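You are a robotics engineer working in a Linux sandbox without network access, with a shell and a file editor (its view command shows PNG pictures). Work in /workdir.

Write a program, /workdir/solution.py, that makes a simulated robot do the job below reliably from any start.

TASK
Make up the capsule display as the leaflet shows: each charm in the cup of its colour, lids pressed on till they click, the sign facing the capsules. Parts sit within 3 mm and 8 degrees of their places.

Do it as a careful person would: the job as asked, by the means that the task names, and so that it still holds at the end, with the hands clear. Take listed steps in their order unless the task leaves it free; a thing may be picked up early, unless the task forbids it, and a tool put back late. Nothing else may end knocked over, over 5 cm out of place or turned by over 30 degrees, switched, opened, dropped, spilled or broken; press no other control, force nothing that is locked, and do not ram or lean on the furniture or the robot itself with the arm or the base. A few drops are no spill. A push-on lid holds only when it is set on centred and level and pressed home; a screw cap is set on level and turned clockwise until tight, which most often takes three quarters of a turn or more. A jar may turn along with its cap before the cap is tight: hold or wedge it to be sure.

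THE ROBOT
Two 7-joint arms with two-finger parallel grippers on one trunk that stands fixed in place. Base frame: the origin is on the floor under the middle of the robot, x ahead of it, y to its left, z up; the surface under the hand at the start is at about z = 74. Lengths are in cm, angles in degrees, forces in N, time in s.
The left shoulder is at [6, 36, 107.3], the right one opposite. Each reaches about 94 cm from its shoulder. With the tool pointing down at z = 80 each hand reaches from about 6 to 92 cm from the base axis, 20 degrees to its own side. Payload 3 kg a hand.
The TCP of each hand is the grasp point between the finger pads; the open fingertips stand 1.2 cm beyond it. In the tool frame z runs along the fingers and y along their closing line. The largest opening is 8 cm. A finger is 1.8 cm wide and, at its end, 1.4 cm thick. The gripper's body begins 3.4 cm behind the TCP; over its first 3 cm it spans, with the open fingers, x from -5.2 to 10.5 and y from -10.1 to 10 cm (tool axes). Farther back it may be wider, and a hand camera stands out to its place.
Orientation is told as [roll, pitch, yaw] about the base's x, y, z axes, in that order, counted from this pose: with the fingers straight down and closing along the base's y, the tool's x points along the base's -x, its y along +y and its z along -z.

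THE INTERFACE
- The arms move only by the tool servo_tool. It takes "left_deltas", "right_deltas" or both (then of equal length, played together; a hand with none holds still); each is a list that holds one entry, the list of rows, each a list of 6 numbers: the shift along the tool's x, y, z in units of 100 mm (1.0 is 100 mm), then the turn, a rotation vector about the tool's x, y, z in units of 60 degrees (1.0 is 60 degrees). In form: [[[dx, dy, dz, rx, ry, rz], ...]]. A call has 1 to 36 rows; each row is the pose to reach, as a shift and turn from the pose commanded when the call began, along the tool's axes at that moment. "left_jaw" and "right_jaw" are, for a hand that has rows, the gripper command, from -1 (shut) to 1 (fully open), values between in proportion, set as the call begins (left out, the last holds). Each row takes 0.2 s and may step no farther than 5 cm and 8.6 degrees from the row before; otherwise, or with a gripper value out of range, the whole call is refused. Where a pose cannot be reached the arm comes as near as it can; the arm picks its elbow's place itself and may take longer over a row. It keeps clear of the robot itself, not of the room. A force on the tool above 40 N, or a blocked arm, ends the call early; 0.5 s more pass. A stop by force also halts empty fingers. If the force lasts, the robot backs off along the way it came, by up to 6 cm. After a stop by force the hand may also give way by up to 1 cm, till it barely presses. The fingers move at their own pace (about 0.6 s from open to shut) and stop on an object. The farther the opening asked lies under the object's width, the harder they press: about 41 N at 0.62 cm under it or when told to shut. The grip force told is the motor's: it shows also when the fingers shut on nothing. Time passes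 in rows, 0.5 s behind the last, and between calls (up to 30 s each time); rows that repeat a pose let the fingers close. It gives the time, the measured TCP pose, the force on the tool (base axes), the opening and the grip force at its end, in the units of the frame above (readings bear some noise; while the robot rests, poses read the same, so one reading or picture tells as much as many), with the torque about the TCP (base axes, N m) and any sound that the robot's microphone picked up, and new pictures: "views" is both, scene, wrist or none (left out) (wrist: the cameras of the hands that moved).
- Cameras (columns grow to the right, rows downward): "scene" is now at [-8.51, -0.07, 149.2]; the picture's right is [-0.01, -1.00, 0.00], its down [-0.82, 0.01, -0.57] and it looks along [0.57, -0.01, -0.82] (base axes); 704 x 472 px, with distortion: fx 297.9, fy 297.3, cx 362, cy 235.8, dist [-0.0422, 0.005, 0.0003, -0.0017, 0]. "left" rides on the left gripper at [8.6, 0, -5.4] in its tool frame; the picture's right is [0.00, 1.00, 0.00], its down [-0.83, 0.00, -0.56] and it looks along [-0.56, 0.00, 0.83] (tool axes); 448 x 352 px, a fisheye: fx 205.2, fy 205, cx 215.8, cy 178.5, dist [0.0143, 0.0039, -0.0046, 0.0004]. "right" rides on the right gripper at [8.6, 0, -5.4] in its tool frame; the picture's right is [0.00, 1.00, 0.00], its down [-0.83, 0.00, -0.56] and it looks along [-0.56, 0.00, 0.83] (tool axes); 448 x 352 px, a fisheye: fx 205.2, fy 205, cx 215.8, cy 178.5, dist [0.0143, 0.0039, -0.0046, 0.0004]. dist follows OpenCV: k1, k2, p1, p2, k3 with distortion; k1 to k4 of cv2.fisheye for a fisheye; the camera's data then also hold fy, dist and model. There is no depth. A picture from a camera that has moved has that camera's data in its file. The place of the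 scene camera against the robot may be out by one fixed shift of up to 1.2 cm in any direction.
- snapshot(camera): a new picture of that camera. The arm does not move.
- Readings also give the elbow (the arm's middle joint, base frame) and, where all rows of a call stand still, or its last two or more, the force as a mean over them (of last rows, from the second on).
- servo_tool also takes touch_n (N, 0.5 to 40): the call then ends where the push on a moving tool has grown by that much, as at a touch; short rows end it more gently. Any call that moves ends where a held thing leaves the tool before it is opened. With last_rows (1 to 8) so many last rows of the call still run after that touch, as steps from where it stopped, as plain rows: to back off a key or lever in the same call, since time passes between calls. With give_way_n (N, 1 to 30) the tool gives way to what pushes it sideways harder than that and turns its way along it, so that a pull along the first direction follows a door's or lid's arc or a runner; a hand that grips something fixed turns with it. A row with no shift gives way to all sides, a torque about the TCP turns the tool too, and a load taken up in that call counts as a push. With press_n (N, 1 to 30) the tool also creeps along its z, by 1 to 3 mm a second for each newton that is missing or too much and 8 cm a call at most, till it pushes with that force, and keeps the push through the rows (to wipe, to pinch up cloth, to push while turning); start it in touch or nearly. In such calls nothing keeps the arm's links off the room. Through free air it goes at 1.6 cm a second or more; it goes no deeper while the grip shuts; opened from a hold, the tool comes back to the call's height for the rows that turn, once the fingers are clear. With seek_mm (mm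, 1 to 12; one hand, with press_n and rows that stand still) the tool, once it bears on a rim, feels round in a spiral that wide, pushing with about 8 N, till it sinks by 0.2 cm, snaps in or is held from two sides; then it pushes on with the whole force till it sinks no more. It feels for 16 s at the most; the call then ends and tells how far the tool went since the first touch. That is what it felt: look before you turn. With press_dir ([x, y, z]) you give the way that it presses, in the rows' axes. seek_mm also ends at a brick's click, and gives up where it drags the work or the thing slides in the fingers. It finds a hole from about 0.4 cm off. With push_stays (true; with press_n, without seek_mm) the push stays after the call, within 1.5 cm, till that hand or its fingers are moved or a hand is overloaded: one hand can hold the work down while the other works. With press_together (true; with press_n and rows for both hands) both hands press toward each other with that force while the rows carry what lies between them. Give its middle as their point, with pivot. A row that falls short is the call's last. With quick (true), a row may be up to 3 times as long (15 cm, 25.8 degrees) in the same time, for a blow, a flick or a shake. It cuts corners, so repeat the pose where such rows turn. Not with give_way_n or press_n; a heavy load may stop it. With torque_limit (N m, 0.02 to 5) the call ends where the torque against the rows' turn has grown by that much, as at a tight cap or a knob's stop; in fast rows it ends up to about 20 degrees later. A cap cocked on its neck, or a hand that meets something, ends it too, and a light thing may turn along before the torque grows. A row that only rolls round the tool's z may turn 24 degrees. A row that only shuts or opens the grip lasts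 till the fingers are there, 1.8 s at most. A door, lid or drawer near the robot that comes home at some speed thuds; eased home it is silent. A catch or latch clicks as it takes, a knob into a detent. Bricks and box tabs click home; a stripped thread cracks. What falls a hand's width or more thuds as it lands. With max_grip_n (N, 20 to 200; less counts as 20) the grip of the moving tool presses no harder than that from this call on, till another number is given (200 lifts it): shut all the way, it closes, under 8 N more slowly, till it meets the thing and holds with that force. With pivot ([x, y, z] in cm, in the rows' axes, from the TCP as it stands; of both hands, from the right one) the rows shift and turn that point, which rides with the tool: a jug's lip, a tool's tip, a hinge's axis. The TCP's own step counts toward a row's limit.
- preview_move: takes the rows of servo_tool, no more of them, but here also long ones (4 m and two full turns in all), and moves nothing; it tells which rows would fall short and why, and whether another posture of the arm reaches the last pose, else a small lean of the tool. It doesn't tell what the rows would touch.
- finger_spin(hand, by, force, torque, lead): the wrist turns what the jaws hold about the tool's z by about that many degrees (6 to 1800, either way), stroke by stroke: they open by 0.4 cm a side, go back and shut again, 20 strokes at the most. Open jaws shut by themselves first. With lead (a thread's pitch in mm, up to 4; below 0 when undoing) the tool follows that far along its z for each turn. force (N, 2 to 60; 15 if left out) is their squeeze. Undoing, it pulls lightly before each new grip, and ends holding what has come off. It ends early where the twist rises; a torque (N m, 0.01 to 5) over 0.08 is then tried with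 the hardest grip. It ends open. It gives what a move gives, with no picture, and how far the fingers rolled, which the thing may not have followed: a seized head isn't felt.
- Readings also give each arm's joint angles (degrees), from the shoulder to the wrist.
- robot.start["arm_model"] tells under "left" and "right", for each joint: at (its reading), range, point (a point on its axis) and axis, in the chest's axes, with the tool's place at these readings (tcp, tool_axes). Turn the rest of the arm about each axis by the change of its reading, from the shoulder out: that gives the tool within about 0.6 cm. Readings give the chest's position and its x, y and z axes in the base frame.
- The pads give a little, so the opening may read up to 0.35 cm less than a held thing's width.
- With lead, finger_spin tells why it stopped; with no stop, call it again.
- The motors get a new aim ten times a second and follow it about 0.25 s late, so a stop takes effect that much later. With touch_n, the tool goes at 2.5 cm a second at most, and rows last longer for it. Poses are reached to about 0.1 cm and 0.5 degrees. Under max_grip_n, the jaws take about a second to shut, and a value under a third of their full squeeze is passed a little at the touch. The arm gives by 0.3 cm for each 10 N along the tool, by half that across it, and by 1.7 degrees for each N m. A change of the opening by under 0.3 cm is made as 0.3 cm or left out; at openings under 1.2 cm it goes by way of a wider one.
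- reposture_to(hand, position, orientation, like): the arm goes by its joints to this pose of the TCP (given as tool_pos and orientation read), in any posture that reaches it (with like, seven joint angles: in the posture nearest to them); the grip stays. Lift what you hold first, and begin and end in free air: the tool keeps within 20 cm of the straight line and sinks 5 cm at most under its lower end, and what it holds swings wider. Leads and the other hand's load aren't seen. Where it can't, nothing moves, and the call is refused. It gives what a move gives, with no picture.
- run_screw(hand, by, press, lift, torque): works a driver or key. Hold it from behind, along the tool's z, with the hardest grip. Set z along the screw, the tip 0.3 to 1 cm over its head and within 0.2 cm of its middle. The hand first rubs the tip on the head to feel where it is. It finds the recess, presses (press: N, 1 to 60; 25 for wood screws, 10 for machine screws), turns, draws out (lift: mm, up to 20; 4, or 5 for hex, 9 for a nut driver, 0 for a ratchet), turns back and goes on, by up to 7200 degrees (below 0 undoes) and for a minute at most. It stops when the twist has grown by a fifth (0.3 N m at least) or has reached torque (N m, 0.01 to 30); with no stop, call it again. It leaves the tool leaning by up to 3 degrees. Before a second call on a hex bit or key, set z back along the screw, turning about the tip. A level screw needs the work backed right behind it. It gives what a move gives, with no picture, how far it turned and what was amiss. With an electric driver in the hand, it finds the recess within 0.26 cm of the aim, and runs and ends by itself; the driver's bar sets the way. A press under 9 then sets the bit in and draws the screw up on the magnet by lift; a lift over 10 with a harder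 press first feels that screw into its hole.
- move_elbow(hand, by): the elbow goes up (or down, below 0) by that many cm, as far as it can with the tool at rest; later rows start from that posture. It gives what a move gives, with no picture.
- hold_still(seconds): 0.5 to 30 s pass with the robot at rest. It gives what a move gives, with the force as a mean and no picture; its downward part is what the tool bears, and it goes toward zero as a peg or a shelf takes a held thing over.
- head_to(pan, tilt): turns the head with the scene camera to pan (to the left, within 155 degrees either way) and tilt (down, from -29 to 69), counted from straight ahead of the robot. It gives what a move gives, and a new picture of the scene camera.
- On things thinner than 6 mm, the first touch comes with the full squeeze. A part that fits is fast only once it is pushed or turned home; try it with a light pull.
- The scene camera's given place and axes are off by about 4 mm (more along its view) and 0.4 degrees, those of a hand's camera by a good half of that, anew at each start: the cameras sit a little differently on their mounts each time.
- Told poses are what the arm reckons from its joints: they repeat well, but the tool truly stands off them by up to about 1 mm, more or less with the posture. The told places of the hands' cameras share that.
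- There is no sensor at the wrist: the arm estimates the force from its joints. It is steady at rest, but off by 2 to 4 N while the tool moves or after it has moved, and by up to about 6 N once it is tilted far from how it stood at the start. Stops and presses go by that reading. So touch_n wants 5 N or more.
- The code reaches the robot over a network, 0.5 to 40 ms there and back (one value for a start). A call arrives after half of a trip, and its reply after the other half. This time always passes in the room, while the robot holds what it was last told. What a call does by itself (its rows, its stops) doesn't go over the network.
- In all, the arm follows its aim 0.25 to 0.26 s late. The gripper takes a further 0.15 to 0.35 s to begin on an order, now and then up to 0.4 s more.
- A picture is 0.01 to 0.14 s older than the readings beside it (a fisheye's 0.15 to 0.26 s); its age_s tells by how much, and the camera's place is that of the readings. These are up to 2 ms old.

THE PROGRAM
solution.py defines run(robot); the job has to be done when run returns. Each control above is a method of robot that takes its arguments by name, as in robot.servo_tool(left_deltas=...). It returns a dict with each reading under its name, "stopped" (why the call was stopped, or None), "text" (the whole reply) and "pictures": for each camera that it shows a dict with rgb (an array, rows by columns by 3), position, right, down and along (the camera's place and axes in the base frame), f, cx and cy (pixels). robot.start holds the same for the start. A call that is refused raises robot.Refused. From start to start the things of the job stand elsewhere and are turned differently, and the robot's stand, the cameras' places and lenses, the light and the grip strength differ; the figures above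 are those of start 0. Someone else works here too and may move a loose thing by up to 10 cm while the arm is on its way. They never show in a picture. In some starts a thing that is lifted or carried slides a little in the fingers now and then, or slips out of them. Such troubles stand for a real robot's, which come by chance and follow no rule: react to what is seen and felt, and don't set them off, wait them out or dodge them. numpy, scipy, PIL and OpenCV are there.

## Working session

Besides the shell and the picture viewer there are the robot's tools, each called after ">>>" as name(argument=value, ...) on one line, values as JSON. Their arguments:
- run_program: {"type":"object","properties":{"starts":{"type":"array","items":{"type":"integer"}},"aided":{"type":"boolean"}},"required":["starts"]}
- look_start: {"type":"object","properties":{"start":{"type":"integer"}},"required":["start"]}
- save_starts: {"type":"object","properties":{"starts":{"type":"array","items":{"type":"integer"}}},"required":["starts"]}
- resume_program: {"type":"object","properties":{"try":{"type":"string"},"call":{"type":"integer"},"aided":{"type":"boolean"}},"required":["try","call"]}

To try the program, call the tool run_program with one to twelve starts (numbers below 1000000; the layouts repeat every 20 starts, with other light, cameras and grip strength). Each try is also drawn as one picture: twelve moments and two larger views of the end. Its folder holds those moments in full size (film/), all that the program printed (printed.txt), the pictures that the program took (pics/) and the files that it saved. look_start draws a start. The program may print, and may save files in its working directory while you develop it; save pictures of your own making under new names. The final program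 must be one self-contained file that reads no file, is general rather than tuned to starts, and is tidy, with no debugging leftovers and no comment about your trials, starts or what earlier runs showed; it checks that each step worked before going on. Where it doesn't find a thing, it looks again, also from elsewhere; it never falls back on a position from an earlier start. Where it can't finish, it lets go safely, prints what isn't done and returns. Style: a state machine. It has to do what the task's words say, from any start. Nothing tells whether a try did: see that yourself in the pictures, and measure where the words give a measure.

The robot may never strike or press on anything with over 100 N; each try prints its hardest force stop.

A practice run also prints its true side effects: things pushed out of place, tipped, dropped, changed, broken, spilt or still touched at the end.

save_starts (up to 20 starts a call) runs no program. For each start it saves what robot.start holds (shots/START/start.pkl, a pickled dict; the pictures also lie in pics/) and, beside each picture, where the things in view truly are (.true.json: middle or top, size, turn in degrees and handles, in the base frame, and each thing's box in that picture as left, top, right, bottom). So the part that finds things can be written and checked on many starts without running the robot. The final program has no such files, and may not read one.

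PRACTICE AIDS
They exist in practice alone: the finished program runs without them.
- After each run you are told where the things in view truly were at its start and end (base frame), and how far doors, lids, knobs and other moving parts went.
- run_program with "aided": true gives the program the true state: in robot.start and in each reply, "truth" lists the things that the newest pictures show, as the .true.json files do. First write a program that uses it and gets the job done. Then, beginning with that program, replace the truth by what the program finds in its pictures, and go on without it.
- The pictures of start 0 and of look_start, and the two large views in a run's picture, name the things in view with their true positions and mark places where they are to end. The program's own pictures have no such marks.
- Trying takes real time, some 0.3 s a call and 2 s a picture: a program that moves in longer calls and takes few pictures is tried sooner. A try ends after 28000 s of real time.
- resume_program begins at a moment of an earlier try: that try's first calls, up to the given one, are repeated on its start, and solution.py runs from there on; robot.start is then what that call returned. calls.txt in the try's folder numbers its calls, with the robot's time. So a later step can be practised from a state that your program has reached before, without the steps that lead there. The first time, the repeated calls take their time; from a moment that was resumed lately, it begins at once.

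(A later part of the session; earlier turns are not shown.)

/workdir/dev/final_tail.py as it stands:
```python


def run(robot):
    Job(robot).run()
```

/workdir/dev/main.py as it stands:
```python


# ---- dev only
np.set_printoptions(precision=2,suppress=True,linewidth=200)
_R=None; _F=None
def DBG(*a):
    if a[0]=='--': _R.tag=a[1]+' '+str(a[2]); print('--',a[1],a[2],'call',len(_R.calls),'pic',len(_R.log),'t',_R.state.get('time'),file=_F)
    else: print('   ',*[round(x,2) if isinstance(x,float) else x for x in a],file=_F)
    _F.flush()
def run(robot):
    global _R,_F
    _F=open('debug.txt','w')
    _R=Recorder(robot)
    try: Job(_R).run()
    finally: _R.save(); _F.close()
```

```bash
cd /workdir && ls && ls src dev | head -100 && cat build.sh && wc -l src/*
```

```text
build.sh
dev
pics
runs
shots
solution.py
src
start0
survey.py
survey.txt
v
dev:
base.py
calls.py
cam.py
cov.pkl
cups.pkl
ds.py
e031.txt
e035.txt
e1.py
e2.py
e3.py
e4.py
e5.py
e_drag.py
e_drop.py
e_empty.py
e_end.py
e_fault.py
e_flip.py
e_only.py
e_press.py
e_pv.py
e_sign.py
e_slide.py
e_stuck.py
ed.py
ev.sh
final_035.py
final_tail.py
lint.py
main.py
meas.py
mk_cov.py
mont.py
mounts.pkl
pv.py
rec.py
rows.py
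rp.py
score.py
show.py
sub.py
t_aim.py
t_blk.py
t_ch.py
t_ch2.py
t_cov.py
t_cov2.py
t_cov3.py
t_cov4.py
t_cramp.py
t_cup.py
t_cup2.py
t_cv.py
t_cv2.py
t_drag.py
t_emp.py
t_emp2.py
t_end.py
t_err.py
t_face.py
t_false.py
t_fl.py
t_hand.py
t_hov.py
t_in.py
t_lid.py
t_lie.py
t_lu.py
t_mv.py
t_neck.py
t_neck2.py
t_neck3.py
t_nud.py
t_off.py
t_pr.py
t_replay.py
t_ring.py
t_seq.py
t_sg.py
t_sg2.py
t_sg3.py
t_sg4.py
t_sg5.py
t_slip.py
t_spot.py
t_stray.py
t_thru.py
t_tight.py
t_tip.py
t_tmp.py
t_v.py
t_v2.py
t_w.py

src:
a_head.py
b_geom.py
c_view.py
#!/bin/bash
cd /workdir
if [ "$1" = final ]; then cat src/*.py dev/final_tail.py | grep -v '#DBG' > solution.py; else cat src/*.py dev/rec.py dev/main.py $@ > solution.py; fi
python -c "import ast;ast.parse(open('solution.py').read())" && python -m pyflakes solution.py 2>/dev/null | head; wc -l solution.py
    70 src/a_head.py
    48 src/b_geom.py
    95 src/c_view.py
   216 src/d1_plan.py
   140 src/d2_fit.py
    70 src/d3_shapes.py
    82 src/e_room.py
   194 src/f_arm.py
   259 src/g_bench.py
   195 src/h_grips.py
   733 src/i_job.py
  2102 total
```

```bash
cd /workdir && cat src/i_job*
```

```text
# ---------------------------------------------------------------------------- the job
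STEPS = [(kind, colour) for kind in ("cup", "charm", "lid") for colour in COLOURS] + [("sign", "teal")]
PATIENCE = 24                  # setbacks in one step before the job is given up
UNREADABLE = (ValueError, IndexError, cv2.error)   # what comes of a picture that leaves nothing to measure


def step_name(step):
    return "survey" if step is None else "sign" if step[0] == "sign" else f"{step[0]} of the {step[1]} capsule"


class Job:
    """A state machine: each state is a method that does one thing, checks it and names the next state."""

    def __init__(self, robot):
        self.robot, self.bench = robot, Bench()
        readings = dict(robot.start)
        self.arms = [Arm(robot, side, readings) for side in HANDS]
        self.head_mount = np.zeros(6)
        self.arm = self.step = self.part = self.move = None
        self.first_view = self.front_view = self.last_seen = self.doubted = self.target = self.miss = None
        self.block_checked = self.delivered = False
        self.flawed, self.searched = set(), set()
        self.cup_offsets = {}      # how each cup stands off the middle of its well
        self.others = None         # after a fall: where the parts like the fallen one lay before
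        self.spilt = {}            # where charms were tipped out of their cups
        self.setbacks, self.stagings, self.nudges, self.liftings, self.emptyings = (Counter() for _ in range(5))
        self.fits = {"cup": self.seat_cup, "charm": self.drop_charm, "lid": self.set_lid, "sign": self.feel_sign}
        self.checks = {"cup": self.check_cup, "charm": self.check_charm, "lid": self.check_lid, "sign": self.check_sign}

    def run(self):
        state = self.survey
        while state:
            DBG('--', state.__name__, self.step)  #DBG
            try:
                state = state()
            except (Setback, self.robot.Refused, *UNREADABLE) as why:
                DBG('RAISED', why, __import__('traceback').format_exc() if isinstance(why, UNREADABLE) else '')  #DBG
                print(f"Setback in {state.__name__} ({step_name(self.step)}): {str(why).split(';')[0]}")
                state = None if self.setbacks[self.step] > PATIENCE + 3 else self.recover
                self.setbacks[self.step] += 1
        missing = [step_name(step) for step in STEPS if step not in self.bench.placed or step in self.flawed]
        print("Not done: " + ", ".join(missing) if missing else "The display is made up.")

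    def again(self, state):
        """Count a setback, and go on with this state unless there have been too many."""
        self.setbacks[self.step] += 1
        DBG('SETBACK', self.setbacks[self.step], state.__name__)  #DBG
        return state if self.setbacks[self.step] <= PATIENCE else self.finish

    # ------------------------------------------------------------------------ moving and looking
    def fly(self, xy, yaw, z, floor=CRUISE_Z, pitch=0.0, width=None):
        """Take the working hand to a pose, or as near above it as things allow."""
        arm = self.arm
        shape = np.vstack([hand_shape(w, p) for w, p in ((arm.width, arm.pitch), (width or arm.width, pitch))])
        if arm.grip:
            shape, pitch, width = np.vstack([shape, arm.grip.load(self.part)]), arm.pitch, None
        relief = Relief(self.bench.prisms(), 1.5)
        z = max(z, float(relief.lowest(shape, xy, yaw)) + CLEAR)
        if arm.span(arm.pos[:2]) < CRAMPED - 3.0:   # so near its shoulder a hand cannot rise
            outward = arm.at_span(arm.pos[:2], CRAMPED - 2.0, CRAMPED)
            arm.travel([outward], arm.yaw, arm.pos[2], relief, shape, 0.0, 1.5, arm.pitch)
        arm.travel([xy], yaw, z, relief, shape, floor, 3.0, pitch, width=width)

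    def use(self, arm):
        """Make this the working arm, with the other out of its way."""
        for self.arm in self.arms:
            home = self.arm.home
            if self.arm is not arm and np.linalg.norm(self.arm.pos - home) > 2.0:
                self.fly(home[:2], 0.0, home[2], floor=CRUISE_Z if self.bench.top else home[2], width=8.0)
                if self.arm.twisted:
                    self.arm.straighten()
        self.arm = arm

    def best_arm(self, *places):
        """The arm that best reaches these places, the first above all."""
        return min(self.arms, key=lambda arm: arm.strain(np.array(places)).sum() + 10.0 * ~arm.reaches(places[0])
                   + 0.3 * (arm is not self.arm))

    def head_view(self, pan=None):
        self.use(None)
        reply = self.robot.snapshot(camera="scene") if pan is None else self.robot.head_to(pan=pan, tilt=52.0)
        return View(reply["pictures"]["scene"]).remount(self.head_mount)

    def look_down(self, xy, z, yaw=None, floor=CRUISE_Z):
        """A picture from straight above a place, at the yaw given or the handiest near it."""
        arm = self.arm
        yaws = (arm.yaw if yaw is None else yaw) + np.arange(-300, 301, 10.0)
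        places = xy + LOOK_AHEAD * heading(yaws)
        within = arm.at_span(places, CRAMPED - 1.0, REACH[1])
        lowest = Relief(self.bench.prisms(), 1.5).lowest(hand_shape(8.0), within, yaws) + CLEAR
        cost = (np.maximum(lowest, z) + 3.0 * np.linalg.norm(places - within, axis=1) + np.abs(yaws - yaws[30]) / 30.0
                + 1000.0 * ~(arm.turns_to(within, yaws) & arm.reaches(within, -0.1)))
        self.fly(within[cost.argmin()], yaws[cost.argmin()], z, floor, width=8.0)
        return arm.look()

    def look_at_face(self, sign, ahead=7.0, lift=3.0):
        """A picture from before and above a sign at this pose."""
        return self.look_down(sign[:2] - ahead * heading(sign[5] + 90.0), CRUISE_Z + lift, wrap(sign[5] + 90.0))

    def note(self, view):
        self.bench.note(view)
        if self.others is not None and view.tool is not None and self.step[0] != "sign":
            self.bench.note_stray(view, *self.step)

    def block_in(self, view, hidden=(), reaches=(10, 5, 2)):
        """Bring the block's pose up to date from a picture; tell whether it was found there."""
        bench = self.bench
        solid = block_solid([c for c in COLOURS if ("cup", c) not in bench.placed], STEPS[-1] not in bench.placed)
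        others = bench.contents() + [part.prism() for part in bench.find(*STEPS[-1])]
        clear = view.without([prism.corners(0.1) for prism in others] + list(hidden))
        pose, quality = fit([clear], solid, bench.block, (0, 1, 5), reaches, damping=50.0)
        DBG('block', pose - bench.block, quality)  #DBG
        if quality > 0.6:
            bench.block = pose
        bench.block_lost = quality <= 0.6
        return not bench.block_lost

    # ------------------------------------------------------------------------ getting to know the table
    def survey(self):
        for pan in (None, 0.0, -25.0, 25.0):
            self.first_view = self.head_view(pan)
            found = spot_block(self.first_view)
            if found:
                self.bench.block = standing(found[0], TABLE_Z, found[1])
                self.bench.note_table(self.first_view)
                return self.calibrate
        return self.finish

    def calibrate(self):
        """Learn how each camera sits on its hand from four views of the block, then the head's camera."""
        bench = self.bench
        for arm in self.arms:
            self.use(arm)
            across = wrap(2 * (bench.block[5] + 90.0)) / 2
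            across += 0.0 if arm.turns_to(bench.block[:2], across, 25.0) else -math.copysign(60.0, across)
            back = across - 180.0 * arm.sign
            ends = placed(grid((-8.0, 8.0), [0.0], 0.0), bench.block)[:, :2]
            ends = ends[np.argsort(np.linalg.norm(ends - arm.pos[:2], axis=1))]
            views = [self.look_down(end - 2.5 * heading(yaw), CRUISE_Z + lift, yaw)
                     for end, yaw, lift in zip(ends[[0, 1, 1, 0]], (across, across, back, back), (6, 0, 0, 0))]
            rough = fit(views, block_solid((), False), bench.block, (0, 1, 5), (28, 16, 8))[0]
            mounts = np.zeros((2, 6))
            fits = [fit(views, block_solid(), rough + (0, 0, 0, 0, 0, flip), (0, 1, 5), (8, 5, 3, 2), mount)
                    for flip, mount in zip((0, 180), mounts)]
            best = int(fits[1][1] > fits[0][1])
            DBG('calib', fits, mounts[best])  #DBG
            if fits[best][1] < 0.8:
                return self.again(self.survey)
            bench.block, arm.mount = fits[best][0], mounts[best]
            if arm is self.arms[0]:
                fit([self.first_view], block_solid(), bench.block, (), (6, 3, 2), self.head_mount)
                bench.note_table(self.first_view)
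            for view in views:
                bench.note(view.remount(arm.mount))
        return self.choose

    def find_block(self):
        """The block is not where it was: look for it from higher up, or else with the head."""
        bench, holder = self.bench, next((arm for arm in self.arms if arm.holding), None)
        self.use(holder or self.best_arm(bench.block[:2]))
        if self.block_in(self.look_down(bench.block[:2], CRUISE_Z + 6.0), reaches=(24, 12, 5, 2)):
            self.block_checked = holder is not None
            return self.carry if holder else self.choose
        found = spot_block(self.head_view())
        if found:
            bench.block = standing(found[0], TABLE_Z, bench.block[5] + wrap(2 * (found[1] - bench.block[5])) / 2)
        self.arm = holder
        return self.again(self.find_block)

    # ------------------------------------------------------------------------ fetching a part
    def choose(self):
        if self.bench.block_lost:
            return self.find_block
        self.step = next((step for step in STEPS if step not in self.bench.placed), None)
        if self.step is None:
            return self.finish
        if self.step in self.spilt:
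            self.last_seen, self.others = self.spilt.pop(self.step), []
        if self.arm and self.arm.twisted:
            self.use(None)
        return self.locate

    def candidate(self):
        """The loose part to go for: the one nearest to where it was last seen, or else the likeliest."""
        parts = self.bench.find(*self.step)
        if self.last_seen is not None:
            parts.sort(key=lambda part: np.linalg.norm(part.xy - self.last_seen))
        others = self.others or []
        return next((part for part in parts if all(np.linalg.norm(part.xy - xy) > 1.5 for xy in others)), None)

    def locate(self):
        bench, guess = self.bench, self.candidate()
        if guess is None:
            return self.search
        self.use(self.best_arm(guess.xy, bench.seat(*self.step)[:2]))
        if guess.kind == "sign":
            view = self.front_view = self.look_at_face(guess.pose)
        else:
            view = self.look_down(guess.xy, CRUISE_Z + guess.z - TABLE_Z)
        self.last_seen = guess.xy
        self.note(view)
        self.part = self.candidate()
        if self.part is None or np.linalg.norm(self.part.xy - guess.xy) > 3.5:
            return self.again(self.locate)
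        if not examine(view, self.part, self.others is not None):
            bench.loose.remove(self.part)
            return self.again(self.locate)
        bench.confirm(self.part)
        return self.plan

    def search(self):
        """Look for the part where it was last seen, then with the head, then all over the table."""
        bench = self.bench
        sweep = [bench.block[:2] + (x, y) for x, ys in ((-16, (-32, -11, 11, 32)), (6, (32, 11, -11, -32))) for y in ys]
        for place in [self.last_seen] * (self.last_seen is not None) + [None] + sweep:
            if place is None:
                self.note(self.head_view())
            else:
                self.use(self.best_arm(place))
                self.note(self.look_down(place, CRUISE_Z + 4.0))
            if self.candidate():
                return self.again(self.locate)
        self.searched.add(self.step)
        if self.step[0] == "charm" and self.others is not None:
            return self.check
        return self.finish

    def plan(self):
        self.move = plan_move(self.bench, self.arms, self.part, self.step[1], not self.stagings[self.step])
        if self.move is None:
            return self.finish
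        DBG('move', self.part.lie, self.move.pick.arm.side, self.move.pick.grip, self.move.pick.yaw, self.move.pick.room, self.move.put.yaw, self.move.put.room, self.move.spot)  #DBG
        near = [sign for sign in self.bench.find(*STEPS[-1]) if np.linalg.norm(sign.xy - self.part.xy) < 17.0]
        return self.gauge_sign if self.move.pick.room < TIGHT and any(sign.doubt for sign in near) else self.approach

    def gauge_sign(self):
        """Measure the sign closely, to learn how much room it really leaves."""
        sign = self.bench.find(*STEPS[-1])[0]
        self.use(self.best_arm(sign.xy))
        if not examine(self.look_at_face(sign.pose), sign, False):
            return self.approach
        self.bench.rest = Prism(sign.xy, TABLE_Z + REST_H, sign.yaw, REST_HALF, 0.2)
        return self.plan

    def approach(self):
        """Measure the part closely with the hand that is to take it, and hover over it."""
        part, pick, planned = self.part, self.move.pick, replace(self.part)
        low = part.z + 6.5
        floor = low if pick.arm is self.arm else CRUISE_Z
        self.use(pick.arm)
        if part.kind != "sign":
            view = self.look_down(part.xy, low, pick.yaw, floor)
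            if (not examine(view, part, self.others is not None) or part.lie != planned.lie
                    or np.linalg.norm(part.xy - planned.xy) > 0.6):
                self.note(view)
                return self.again(self.locate)
            if part.kind != "charm" or part.lie == "askew" or abs(wrap(part.yaw - planned.yaw)) > 15.0:
                part.yaw = planned.yaw
        above = part.prism().top + TIP + 1.5
        yaw = pick.yaw + wrap(part.yaw - planned.yaw)
        self.fly(pick.grip.tcp(part.pose)[:2], yaw, above, above, pick.grip.pitch, 8.0)
        view = self.arm.look()
        if part.kind == "sign":
            pose, quality = fit([self.front_view, view], SIGN, part.pose, (0, 1, 5), (6, 3, 2))
            part.xy, part.yaw = pose[:2], pose[5]
            there = quality > 0.55
            DBG('sign', pose, quality)  #DBG
        else:
            there = part.lie != "upright" or still_there(view, part)
        if not there and (self.doubted is None or np.linalg.norm(part.xy - self.doubted) > 0.3):
            self.doubted = part.xy
            self.note(view)
            return self.again(self.locate)
        pick.yaw += wrap(part.yaw - planned.yaw)
        return self.take

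    def take(self):
        return self.bring() if self.grasp() else self.again(self.locate)

    def grasp(self):
        """Sink round the part and shut the fingers; tell whether they hold it."""
< truncated lines 284-445 >
... nearer to its place."""
        self.nudges[self.step] += 1
        if self.touch_lid():
            self.arm.shift(raised(self.miss[0] + 0.08 * unit(self.miss[0]), 0.0), step=0.03, hold=2, press_n=5.0)
        self.arm.shift((0, 0, 2.0), step=0.5, hold=1)
        return self.check_lid

    def lift_lid(self):
        """Take a lid that has not clicked off its cup again."""
        bench, colour = self.bench, self.step[1]
        self.liftings[colour] += 1
        seat = bench.seat(*self.step)
        self.part = Part("lid", None, seat[:2] + self.cup_offsets[colour], z=seat[2] + 0.1)
        picks = stances(self.arm, self.part.pose, sure_grips(*self.step), bench.prisms(but=colour))
        self.move = staged_move(bench, self.arms, self.part, colour, picks)
        if self.move is None:
            return self.finish
        self.fly(self.part.xy, self.move.pick.yaw, TABLE_Z + 9.0, TABLE_Z + 9.0, width=8.0)
        return self.carry if self.grasp() else self.again(self.check_lid)

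    def feel_sign(self):
        """Stand the sign on the block beside its slot, to feel how far its foot is below the hand."""
        arm = self.arm
        self.target[:2] += self.target[:2] - arm.pos[:2]
        beside = self.target + raised(0.8 * heading(self.bench.block[5] + 90.0), BLOCK_Z - SLOT_Z)
        arm.go(raised(beside[:2], arm.aim[0][2]))
        arm.go(beside - (0, 0, 0.3), step=0.3, touch_n=6.0)
        arm.stay(5, press_n=7.0)
        DBG('probe', arm.pos - beside, arm.reading('force'), sign_offset(arm.look(), arm.pos[2] - BLOCK_Z), arm.offset)  #DBG
        return self.regrip_sign if self.part.slid or abs(arm.pos[2] - beside[2]) > 0.35 else self.slot_sign

    def regrip_sign(self):
        """Let a sign that has slid in the fingers settle level on the block, and take it afresh."""
        arm = self.arm
        arm.stay(8, press_n=9.0)
        arm.stay(6, width=1.4)
        for above in (0.6, 0.0):
            arm.go(raised(arm.aim[0][:2], BLOCK_Z + arm.grip.height + above), step=0.5, hold=1, touch_n=7.0)
        arm.stay(8, width=0.0, max_grip_n=arm.grip.force)
        if not arm.holding:
            raise Setback("the sign is gone from the hand")
        self.part.slid, arm.offset = False, sign_offset(arm.look(), arm.pos[2] - BLOCK_Z)
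        DBG('regripped', arm.pos[2] - BLOCK_Z, arm.width, arm.offset)  #DBG
        arm.shift((0, 0, 1.3), step=0.5, hold=1)
        return self.again(self.line_up)

    def slot_sign(self):
        """Set one corner of the sign into the slot, slide it to the slot's end and level it."""
        arm = self.arm
        axes = tool_axes(self.bench.block[5] + arm.grip.yaw)
        corner = np.array([SIGN_HALF[0] - arm.offset, 0.0, arm.pos[2] - BLOCK_Z])
        end = self.target + axes @ corner

        def pose(inset, depth, lean):
            leant = axes @ spin([0, -lean, 0])
            return raised(end[:2] - inset * axes[:2, 0], BLOCK_Z - depth) - leant @ corner, leant

        arm.shift((0, 0, 0.8))
        arm.go(*pose(0.8, -0.6, 7.0), turn=3.0, hold=1)
        if arm.go(*pose(0.8, 0.65, 7.0), step=0.2, hold=1, touch_n=6.0) and arm.pos[2] > pose(0.8, 0.3, 7.0)[0][2]:
            DBG('corner', arm.pos - pose(0.8, 0.0, 7.0)[0], arm.reading('force'))  #DBG
            arm.stay(8, press_n=8.0, seek_mm=3)
            DBG('seek', arm.pos - pose(0.8, 0.0, 7.0)[0], arm.reading('force'), arm.readings['stopped'])  #DBG
            end += axes[:, 1] * ((arm.pos - pose(0.8, 0.0, 7.0)[0]) @ axes[:, 1])
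        seated = SLOT_Z + corner[2] + 0.25
        if seated < arm.pos[2] < pose(0.8, 0.25, 7.0)[0][2]:
            arm.follow([pose(0.8, 0.65, 7.0), pose(-0.25, 0.65, 6.0)], step=0.2, hold=1)
            levelling = [pose(-0.25, 0.65, lean) for lean in range(5, -1, -1)]
            arm.follow(levelling + [pose(-0.1, 0.85, 0.0), pose(0.0, 1.2, 0.0)], step=0.2, hold=1, touch_n=8.0)
            arm.stay(6, press_n=9.0)
        DBG('sign down', arm.pos - pose(0.0, BLOCK_Z - SLOT_Z, 0.0)[0], arm.reading('force'))  #DBG
        if arm.pos[2] > seated:
            arm.go(arm.aim[0] + (0, 0, 2.5), axes, step=0.5, turn=3.0, hold=1)
            self.part.slid = True
            return self.again(self.line_up)
        arm.grip, self.delivered = None, True
        return self.leave_sign

    def leave_sign(self):
        """Draw the fingers off the sign barely open, so that it stays upright in its wide slot."""
        self.arm.stay(8, width=SIGN_GAP)
        DBG('gap', self.arm.width, self.arm.reading('force'))  #DBG
        self.arm.look()  #DBG
        self.arm.shift((0, 0, 5.0), step=0.5, hold=1)
        return self.check_sign

    # ------------------------------------------------------------------------ checking and putting right
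    def check(self):
        self.use(self.best_arm(self.bench.seat(*self.step)[:2]))
        return self.checks[self.step[0]]

    def look_into(self):
        """A picture from above the capsule in work."""
        bench, kind, colour = self.bench, *self.step
        self.last_seen = bench.seat(kind, colour)[:2]
        view = self.look_down(self.last_seen, TABLE_Z + 9.0, floor=TABLE_Z + 9.0)
        self.block_in(view, [Part("cup", colour, self.last_seen, z=WELL_Z).prism().corners(0.2)])
        return view

    def done(self, well=True):
        self.bench.placed.add(self.step)
        self.flawed = self.flawed - {self.step} if well else self.flawed | {self.step}
        self.last_seen = self.others = None
        self.delivered = False
        for arm in self.arms:
            arm.heard = ""
        return self.choose

    def astray(self):
        """The part is not in its place: look for it from there."""
        self.delivered = False
        self.lose(self.bench.seat(*self.step)[:2])
        return self.again(self.search)

    def check_cup(self):
        view = self.look_into()
        seat = self.bench.seat(*self.step)
        pose, quality = fit([view], MOUTH, seat, (0, 1, 2), (8, 4, 2))
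        DBG('cup in', pose - seat, quality)  #DBG
        return self.done() if quality > 0.7 and np.abs(pose - seat).max() < 0.3 else self.astray()

    def check_charm(self):
        """Measure the charm in its cup. One that is not flat there, nor to be found elsewhere, stands on edge."""
        colour, view = self.step[1], self.look_into()
        seat = self.bench.seat(*self.step)
        cup = fit([view], MOUTH, self.bench.seat("cup", colour), (0, 1), (8, 4, 2))[0]
        pose, quality = measure_charm(view, colour, cup[:2], seat[2])
        self.cup_offsets[colour], sides = (cup - seat)[:2], EYELETS.get(colour, (1,))[0]
        self.miss = (cup - pose)[:2], wrap(sides * (seat[5] - pose[5])) / sides
        DBG('charm in', (cup - seat)[:2], *self.miss, quality, face_lie(view, colour, pose))  #DBG
        if quality < 0.5:
            if self.step not in self.searched:
                return self.astray()
            self.miss = -heap_in(view, cup), 0.0
        off = max(np.linalg.norm(self.miss[0]) / NUDGE[0], abs(self.miss[1]) / NUDGE[1])
        upright, may_empty = face_lie(view, colour, pose) == "upright", self.emptyings[colour] < 3
        if off > 1.0 and (upright or not may_empty) and self.nudges[colour] < 8 + 3 * self.liftings[colour]:
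            return self.nudge_charm
        well = upright and off < 2.5
        return self.empty_cup if may_empty and not well else self.done(well)

    def empty_cup(self):
        """The fingers cannot take a charm that lies wrongly out of its cup: take the cup, to tip it out."""
        bench, colour = self.bench, self.step[1]
        self.emptyings[colour] += 1
        self.part = Part("cup", colour, bench.seat(*self.step)[:2] + self.cup_offsets[colour], z=WELL_Z)
        self.spilt[self.step], self.nudges[colour] = self.part.xy, 0
        self.searched.discard(self.step)
        bench.placed -= {self.step, ("cup", colour)}
        self.step, self.delivered = ("cup", colour), True
        self.move = pouring_move(bench, self.arms, self.part)
        if self.move is None:
            return self.check
        pick = self.move.pick
        DBG('pouring', pick.arm.side, pick.yaw, pick.room, self.move.put.yaw, self.move.spot)  #DBG
        self.use(pick.arm)
        self.fly(self.part.xy, pick.yaw, TABLE_Z + 9.0, CRUISE_Z, pick.grip.pitch, 8.0)
        return self.carry if self.grasp() else self.again(self.check)

    def pour(self):
        """Lean the held cup till its charm slides out, and then look for a place to stand the cup."""
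        arm, put, colour = self.arm, self.move.put, self.step[1]
        tcp = put.grip.tcp(self.move.spot)
        arm.go(tcp)
        with suppress(Setback):
            arm.go(tcp, tool_axes(put.yaw, POUR[1]), turn=5.0, hold=5)
        DBG('poured', arm.pos - tcp, arm.pitch, arm.width, arm.reading('joint angles'), arm.readings['stopped'], arm.heard)  #DBG
        arm.look()  #DBG
        arm.follow([(tcp + (0, 0, 2.0), axes) for axes in (arm.aim[1], tool_axes(put.yaw, POUR[0]))], hold=1)
        self.spilt["charm", colour] = tcp[:2]
        self.bench.loose.append(Part("charm", colour, tcp[:2], doubt=4.0))
        self.move = staged_move(self.bench, self.arms, self.part, colour, [self.move.pick]) or self.move
        return self.again(self.carry)

    def nudge_charm(self):
        """Press one fingertip on the charm in its cup and slide it to the middle."""
        arm, bench, (shift, turn) = self.arm, self.bench, self.miss
        self.nudges[self.step[1]] += 1
        seat, turn = bench.seat(*self.step), float(np.clip(turn, -50.0, 50.0))
        top = seat[2] + CHARMS[self.step[1]].top + TIP
        prisms, shape = bench.prisms(but=self.step[1]), hand_shape(8.0)

        def tcp(xy, yaw, side):
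            return xy - turned((0.0, side * 4.7), yaw)

        def merit(way):
            yaws = way[0] + np.array([0.0, turn])
            places = tcp(seat[:2], yaws, way[1])
            return (room_left(prisms, shape, places, yaws, top).min() - abs(way[0] - arm.yaw) / 200.0
                    - 10.0 * np.any(~arm.turns_to(places, yaws) | ~arm.reaches(places)))

        yaw, side = max(((yaw, side) for yaw in arm.yaw + np.arange(-180, 181, 15) for side in (1, -1)), key=merit)
        begin, stroke = seat[:2] + self.cup_offsets[self.step[1]] - 0.6 * shift, 1.1 * shift + 0.04 * unit(shift)
        self.fly(tcp(begin, yaw, side), yaw, top + 2.0, floor=TABLE_Z + 7.0, width=8.0)
        arm.go(raised(tcp(begin, yaw, side), top - 0.3), step=0.3, touch_n=5.0)
        DBG('nudge', yaw, side, arm.pos[2] - top, arm.reading('force'))  #DBG
        shares = np.r_[0, 0, 0, np.linspace(0, 1, 12)]
        yaws = yaw + shares * turn
        places = raised(tcp(begin + np.outer(shares, stroke), yaws, side), arm.aim[0][2])
        arm.follow(zip(places, map(tool_axes, yaws)), hold=1, press_n=5.0)
        arm.shift((0, 0, 3.0), step=0.6, hold=1)
        return self.check_charm

    def check_lid(self):
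        """See through the lid whether it sits on the cup's neck, and whether the charm has kept its place."""
        colour, view, clicked = self.step[1], self.look_into(), "snap" in self.arm.heard
        seat = self.bench.seat("charm", colour)
        cup, quality = fit([view], NECKS[colour], self.bench.seat("cup", colour), (0, 1), (5, 3, 2))
        if quality < 0.6 and not clicked:
            return self.astray()
        self.cup_offsets[colour] = (cup - seat)[:2]
        charm = covered_charm(view, colour, seat)
        off_cup, off_place = np.linalg.norm([(charm - cup)[:2], (charm - seat)[:2]], axis=1)
        askew = abs(charm[5] - seat[5])
        DBG('lid on', clicked, quality, self.cup_offsets[colour], (charm - (cup + seat) / 2)[:2], off_cup, off_place, charm[5] - seat[5])  #DBG
        if not clicked:
            worth_it = self.liftings[colour] < 3 and ("charm", colour) not in self.flawed
            return self.lift_lid if worth_it and (off_cup > SHAKEN[0] or askew > SHAKEN[1]) else self.press_lid
        if off_place > OFF_PLACE and self.nudges[self.step] < 3:
            self.miss = (seat - (cup + charm) / 2)[:2], 0.0
            return self.nudge_capsule
        if max(off_cup, off_place) > TOLERANCE[0] or askew > TOLERANCE[1]:
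            self.flawed.add(("charm", colour))
        return self.done()

    def check_sign(self):
        bench = self.bench
        bench.placed.add(self.step)
        view = self.look_at_face(bench.seat(*self.step), 8.0, 4.0)
        self.block_in(view, reaches=(16, 8, 4, 2))
        seat = bench.seat(*self.step)
        pose, quality = fit([view], SIGN, seat, (0, 1, 3), (12, 6, 3, 2))
        DBG('sign in', pose - seat, quality)  #DBG
        if quality < 0.4:
            bench.placed.remove(self.step)
            return self.astray()
        in_slot = np.linalg.norm(pose[:2] - seat[:2]) < 0.8
        if in_slot and abs(pose[3]) > SIGN_LEAN and self.nudges[self.step[1]] < 3:
            return self.right_sign
        return self.done(in_slot and faces_front(view, pose))

    def right_sign(self):
        """Bring the fingers round a sign that leans in its slot."""
        arm, seat = self.arm, self.bench.seat(*self.step)
        self.nudges[self.step[1]] += 1
        grips = stances(arm, seat, sure_grips(*self.step), self.bench.contents())
        if grips:
            best = max(grips, key=lambda stance: stance.merit)
            tcp = best.grip.tcp(seat)
            self.fly(tcp[:2], best.yaw, tcp[2], width=2.5)
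            arm.sink(tcp)
        return self.leave_sign if grips else self.check_sign

    def recover(self):
        """After a move that went wrong: go on with what the hand still holds, or look for what it has lost."""
        arm = self.arm
        if arm is None:
            return self.again(self.survey)
        place, stuck = arm.pos[:2], arm.stuck
        if any(hand.rolled for hand in self.arms):
            self.part_hands()
        with suppress(Setback):
            arm.shift((0, 0, np.clip(CRUISE_Z - arm.pos[2], 0.0, 3.0)), hold=3)
        if stuck:
            arm.unwind()
        if self.step is None:
            return self.again(self.survey)
        if arm.holding:
            return self.again(self.find_block if self.bench.block_lost else self.bring())
        if arm.grip:
            arm.grip = None
            self.lose(place)
            if np.linalg.norm(place - self.bench.seat(*self.step)[:2]) < 5.0:
                return self.again(self.checks[self.step[0]])
            return self.again(self.search)
        if self.delivered:
            return self.again(self.checks[self.step[0]])
        self.note(self.head_view())
        return self.again(self.choose)

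    def finish(self):
        """Put back what the hand still holds, and take both hands away."""
        arm = self.arm
        if arm and arm.holding:
            tcp = arm.grip.tcp(self.part.pose)
            self.fly(tcp[:2], self.move.pick.yaw, tcp[2])
            arm.go(tcp, step=0.5, hold=1, touch_n=6.0)
            self.release(arm.width + 1.1)
        self.use(None)
```

```bash
cd /workdir && sed -n 280,450p src/i_job.py
```

```text
        return self.bring() if self.grasp() else self.again(self.locate)

    def grasp(self):
        """Sink round the part and shut the fingers; tell whether they hold it."""
        arm, part, pick, grip = self.arm, self.part, self.move.pick, self.move.pick.grip
        tcp, axes = grip.tcp(part.pose), tool_axes(pick.yaw, grip.pitch)
        arm.go(raised(tcp[:2], arm.aim[0][2]), axes, hold=3, width=grip.width + grip.play)
        if pick.room > TIGHT:
            arm.go(raised(tcp[:2], min(arm.aim[0][2], part.prism().top + TIP + 1.0)), step=3.0)
        if arm.go(tcp, step=0.5, hold=1, touch_n=7.0) and part.lie != "askew":
            arm.snags.append((tcp[:2], pick.yaw, grip.pitch))
        else:
            arm.stay(8, width=0.0, max_grip_n=grip.force)
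            DBG('gripped', arm.pos - tcp, arm.width, arm.reading('finger_force'))  #DBG
            if 0.5 * grip.width < arm.width < grip.width + 0.4:
                self.bench.take_off(part)
                arm.grip, arm.offset, self.delivered = grip, (arm.pos - tcp) @ arm.axes[:, 0], False
                arm.look()  #DBG
                return True
        self.release(grip.width + grip.play)
        return False

    # ------------------------------------------------------------------------ bringing it
    def bring(self):
        return self.carry if self.move.put.arm is self.arm else self.hand_over

    def carry(self):
        """Bring the part low over the table, so that it falls little if it slips."""
        arm, part, put, bench = self.arm, self.part, self.move.put, self.bench
        xy = put.grip.tcp(bench.seat(*self.step) if self.move.spot is None else self.move.spot)[:2]
        line = carrying_line(bench, arm, xy, part.radius)
        if part.kind == "sign":   # it may slide in the fingers: look at it once lifted, and again short of the block
            beside = min(np.sum(bench.block_prism().distance(np.array(line)) > part.radius), len(line) - 1)
            for leg, yaw in [([arm.aim[0][:2]], arm.yaw), (line[:beside], put.yaw)][:2 if beside else 0]:
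                self.convey(leg, yaw)
                part.slid |= abs(sign_offset(arm.look(), arm.grip.height) - arm.offset) > 0.35
                DBG('porch', sign_offset(arm.look(), arm.grip.height), arm.offset)  #DBG
            line = line[beside:]
        self.convey(line, put.yaw)
        return self.line_up if self.move.spot is None else self.pour if self.move.pouring else self.set_down

    def convey(self, line, yaw):
        arm = self.arm
        shape = np.vstack([hand_shape(arm.width, arm.grip.pitch), arm.grip.load(self.part)])
        relief = Relief(self.bench.prisms(), 0.9)
        z = float(relief.lowest(shape, line[-1], yaw)) + CLEAR
        arm.travel(line, yaw, z, relief, shape, 0.0, 1.5, arm.grip.pitch)
        DBG('carried', z, arm.width)  #DBG
        if not arm.holding:
            raise Setback("the part is gone from the hand")

    def hand_over(self):
        """Turn an inverted part over: the hands meet level, and the other takes it by its far side."""
        giver, taker, grip = self.arm, self.move.put.arm, self.move.put.grip
        for self.arm, back in ((taker, 24.0), (giver, 0.0)):
            place, axes = self.arm.facing(back)
            self.fly(place[:2], 45.0 * self.arm.sign, place[2], place[2], width=grip.width + 1.6)
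            self.arm.go(place, axes, turn=6.0, hold=1)
        taker.go(*taker.facing(HAND_GAP + 4.0), step=3.0, hold=1)
        taker.go(*taker.facing(HAND_GAP), step=0.5, hold=1, touch_n=8.0)
        taker.stay(8, width=0.0, max_grip_n=grip.force)
        DBG('taken', taker.pos - giver.pos, taker.width, giver.width, taker.reading('force'))  #DBG
        if not 0.5 * grip.width < taker.width < grip.width + 0.4:
            taker.stay(5, width=grip.width + 1.6)
            raise Setback("the other hand missed the part")
        self.arm, giver.grip, taker.grip, self.part.lie = taker, None, grip, "upright"
        giver.stay(5, width=giver.width + 1.6)
        self.part_hands()
        return self.carry

    def part_hands(self):
        """Draw the empty hand back from the meeting and point both hands down again."""
        for arm in sorted(self.arms, key=lambda arm: arm.grip is not None):
            if arm.rolled:
                backs = [max(abs(arm.pos[1] - MEETING[1]), back) for back in ((0.0,) if arm.grip else (4.0, 24.0))]
                arm.follow([arm.facing(back) for back in backs] + [arm.facing(backs[-1], 0.0)], step=3.0, turn=6.0)
        self.use(self.arm)

    def release(self, width):
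        self.arm.grip = None
        self.arm.stay(5, width=width)
        self.arm.shift((0, 0, 4.0), step=1.0, hold=1)

    def set_down(self):
        """Stand the part on the table, leant over if that is to tip it onto its next side."""
        arm, part, put = self.arm, self.part, self.move.put
        tcp = put.grip.tcp(self.move.spot)
        if put.grip.pitch != arm.grip.pitch:
            arm.shift((0, 0, 1.0))
            arm.go(arm.aim[0], tool_axes(put.yaw, put.grip.pitch), turn=6.0)
        arm.go(tcp - (0, 0, 0.05), step=0.5, hold=1, touch_n=6.0)
        DBG('set down', arm.pos - tcp)  #DBG
        self.release(arm.width + 1.1)
        self.stagings[self.step] += 1
        self.lose(tcp[:2])
        self.bench.loose.append(Part(part.kind, part.colour, self.move.spot[:2], doubt=1.0))
        if part.kind == "lid" and part.lie == "upright" and self.liftings[self.step[1]]:
            self.step, self.delivered = ("charm", self.step[1]), True
            return self.check
        return self.again(self.locate)

    def lose(self, xy):
        """The part has left the hand about here, and may lie any way up."""
        self.last_seen, self.others = xy, [part.xy for part in self.bench.find(*self.step)]

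    # ------------------------------------------------------------------------ fitting it
    def line_up(self):
        """Look at the block again, and bring the held part right above its place."""
        arm, part, grip, bench = self.arm, self.part, self.move.put.grip, self.bench
        if not self.block_checked:
            load, before = arm.grip.load(part), bench.seat(*self.step)
            load = np.vstack([load, raised(load[:, :2], part.height - arm.grip.height)])
            held = arm.pos + load @ spin([0, 0, arm.yaw]).T
            if not self.block_in(arm.look(), [held]) or np.any(np.abs(bench.seat(*self.step) - before) > BLOCK_DRIFT):
                return self.again(self.find_block)
        self.block_checked = False
        seat = bench.seat(*self.step)
        seat[:2] += self.cup_offsets[self.step[1]] if part.kind == "lid" else 0.0
        axes = tool_axes(seat[5] + grip.yaw)
        self.target = grip.tcp(seat) + arm.offset * axes[:, 0]
        arm.go(raised(self.target[:2], arm.aim[0][2] - 0.2), axes, hold=1)
        return self.fits[part.kind]

    def let_go(self, play):
        DBG('down', self.arm.pos - self.target, self.arm.readings['stopped'] is not None, self.arm.reading('force'))  #DBG
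        self.delivered = True
        self.release(self.arm.width + play)
        return self.checks[self.step[0]]

    def seat_cup(self):
        self.arm.sink(self.target + (0, 0, 0.05))
        return self.let_go(1.0)

    def drop_charm(self):
        """The fingers do not fit into the cup: they let the charm go at its rim."""
        self.arm.sink(raised(self.target[:2], CUP_TOP + TIP + 0.1))
        return self.let_go(0.45)

    def set_lid(self):
        """Let the lid go at the cup's rim, to centre itself: a held one would shove the cup and shake the charm."""
        self.arm.sink(self.target + (0, 0, 0.42))
        return self.let_go(1.0)

    def touch_lid(self):
        """Set the shut fingers on the lid; tell whether it lies as low as a level one."""
        arm, xy = self.arm, self.bench.seat(*self.step)[:2] + self.cup_offsets[self.step[1]]
        top = SEAT_Z["lid"] + LID_H + SHUT_TIP
        self.fly(xy, arm.yaw, top + 1.4, top + 1.4, width=0.0)
        arm.sink(raised(xy, top - 0.6))
        DBG('lid touched', arm.pos - raised(xy, top), arm.reading('force'), arm.width)  #DBG
        return abs(arm.pos[2] - top) < 0.4

    def press_lid(self):
        """Press the lid home, harder each time till it clicks."""
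        arm = self.arm
        if self.touch_lid():
            inward = raised(-heading(arm.bearing(arm.pos[:2])), 0.0)
            for force, more in zip(LID_PRESSES, np.diff(LID_PRESSES, prepend=4.0)):
                if "snap" not in arm.heard:
                    arm.shift(GIVE * more * inward, step=0.04, hold=4, press_n=force)
                    DBG('press', force, arm.pos, arm.reading('force'), arm.heard)  #DBG
        arm.shift((0, 0, 2.0), step=0.5, hold=1)
        return self.check_lid if "snap" in arm.heard else self.again(self.lift_lid)

    def nudge_capsule(self):
        """Slide a closed capsule within the play of its well, so that its charm comes nearer to its place."""
        self.nudges[self.step] += 1
        if self.touch_lid():
            self.arm.shift(raised(self.miss[0] + 0.08 * unit(self.miss[0]), 0.0), step=0.03, hold=2, press_n=5.0)
        self.arm.shift((0, 0, 2.0), step=0.5, hold=1)
        return self.check_lid
```

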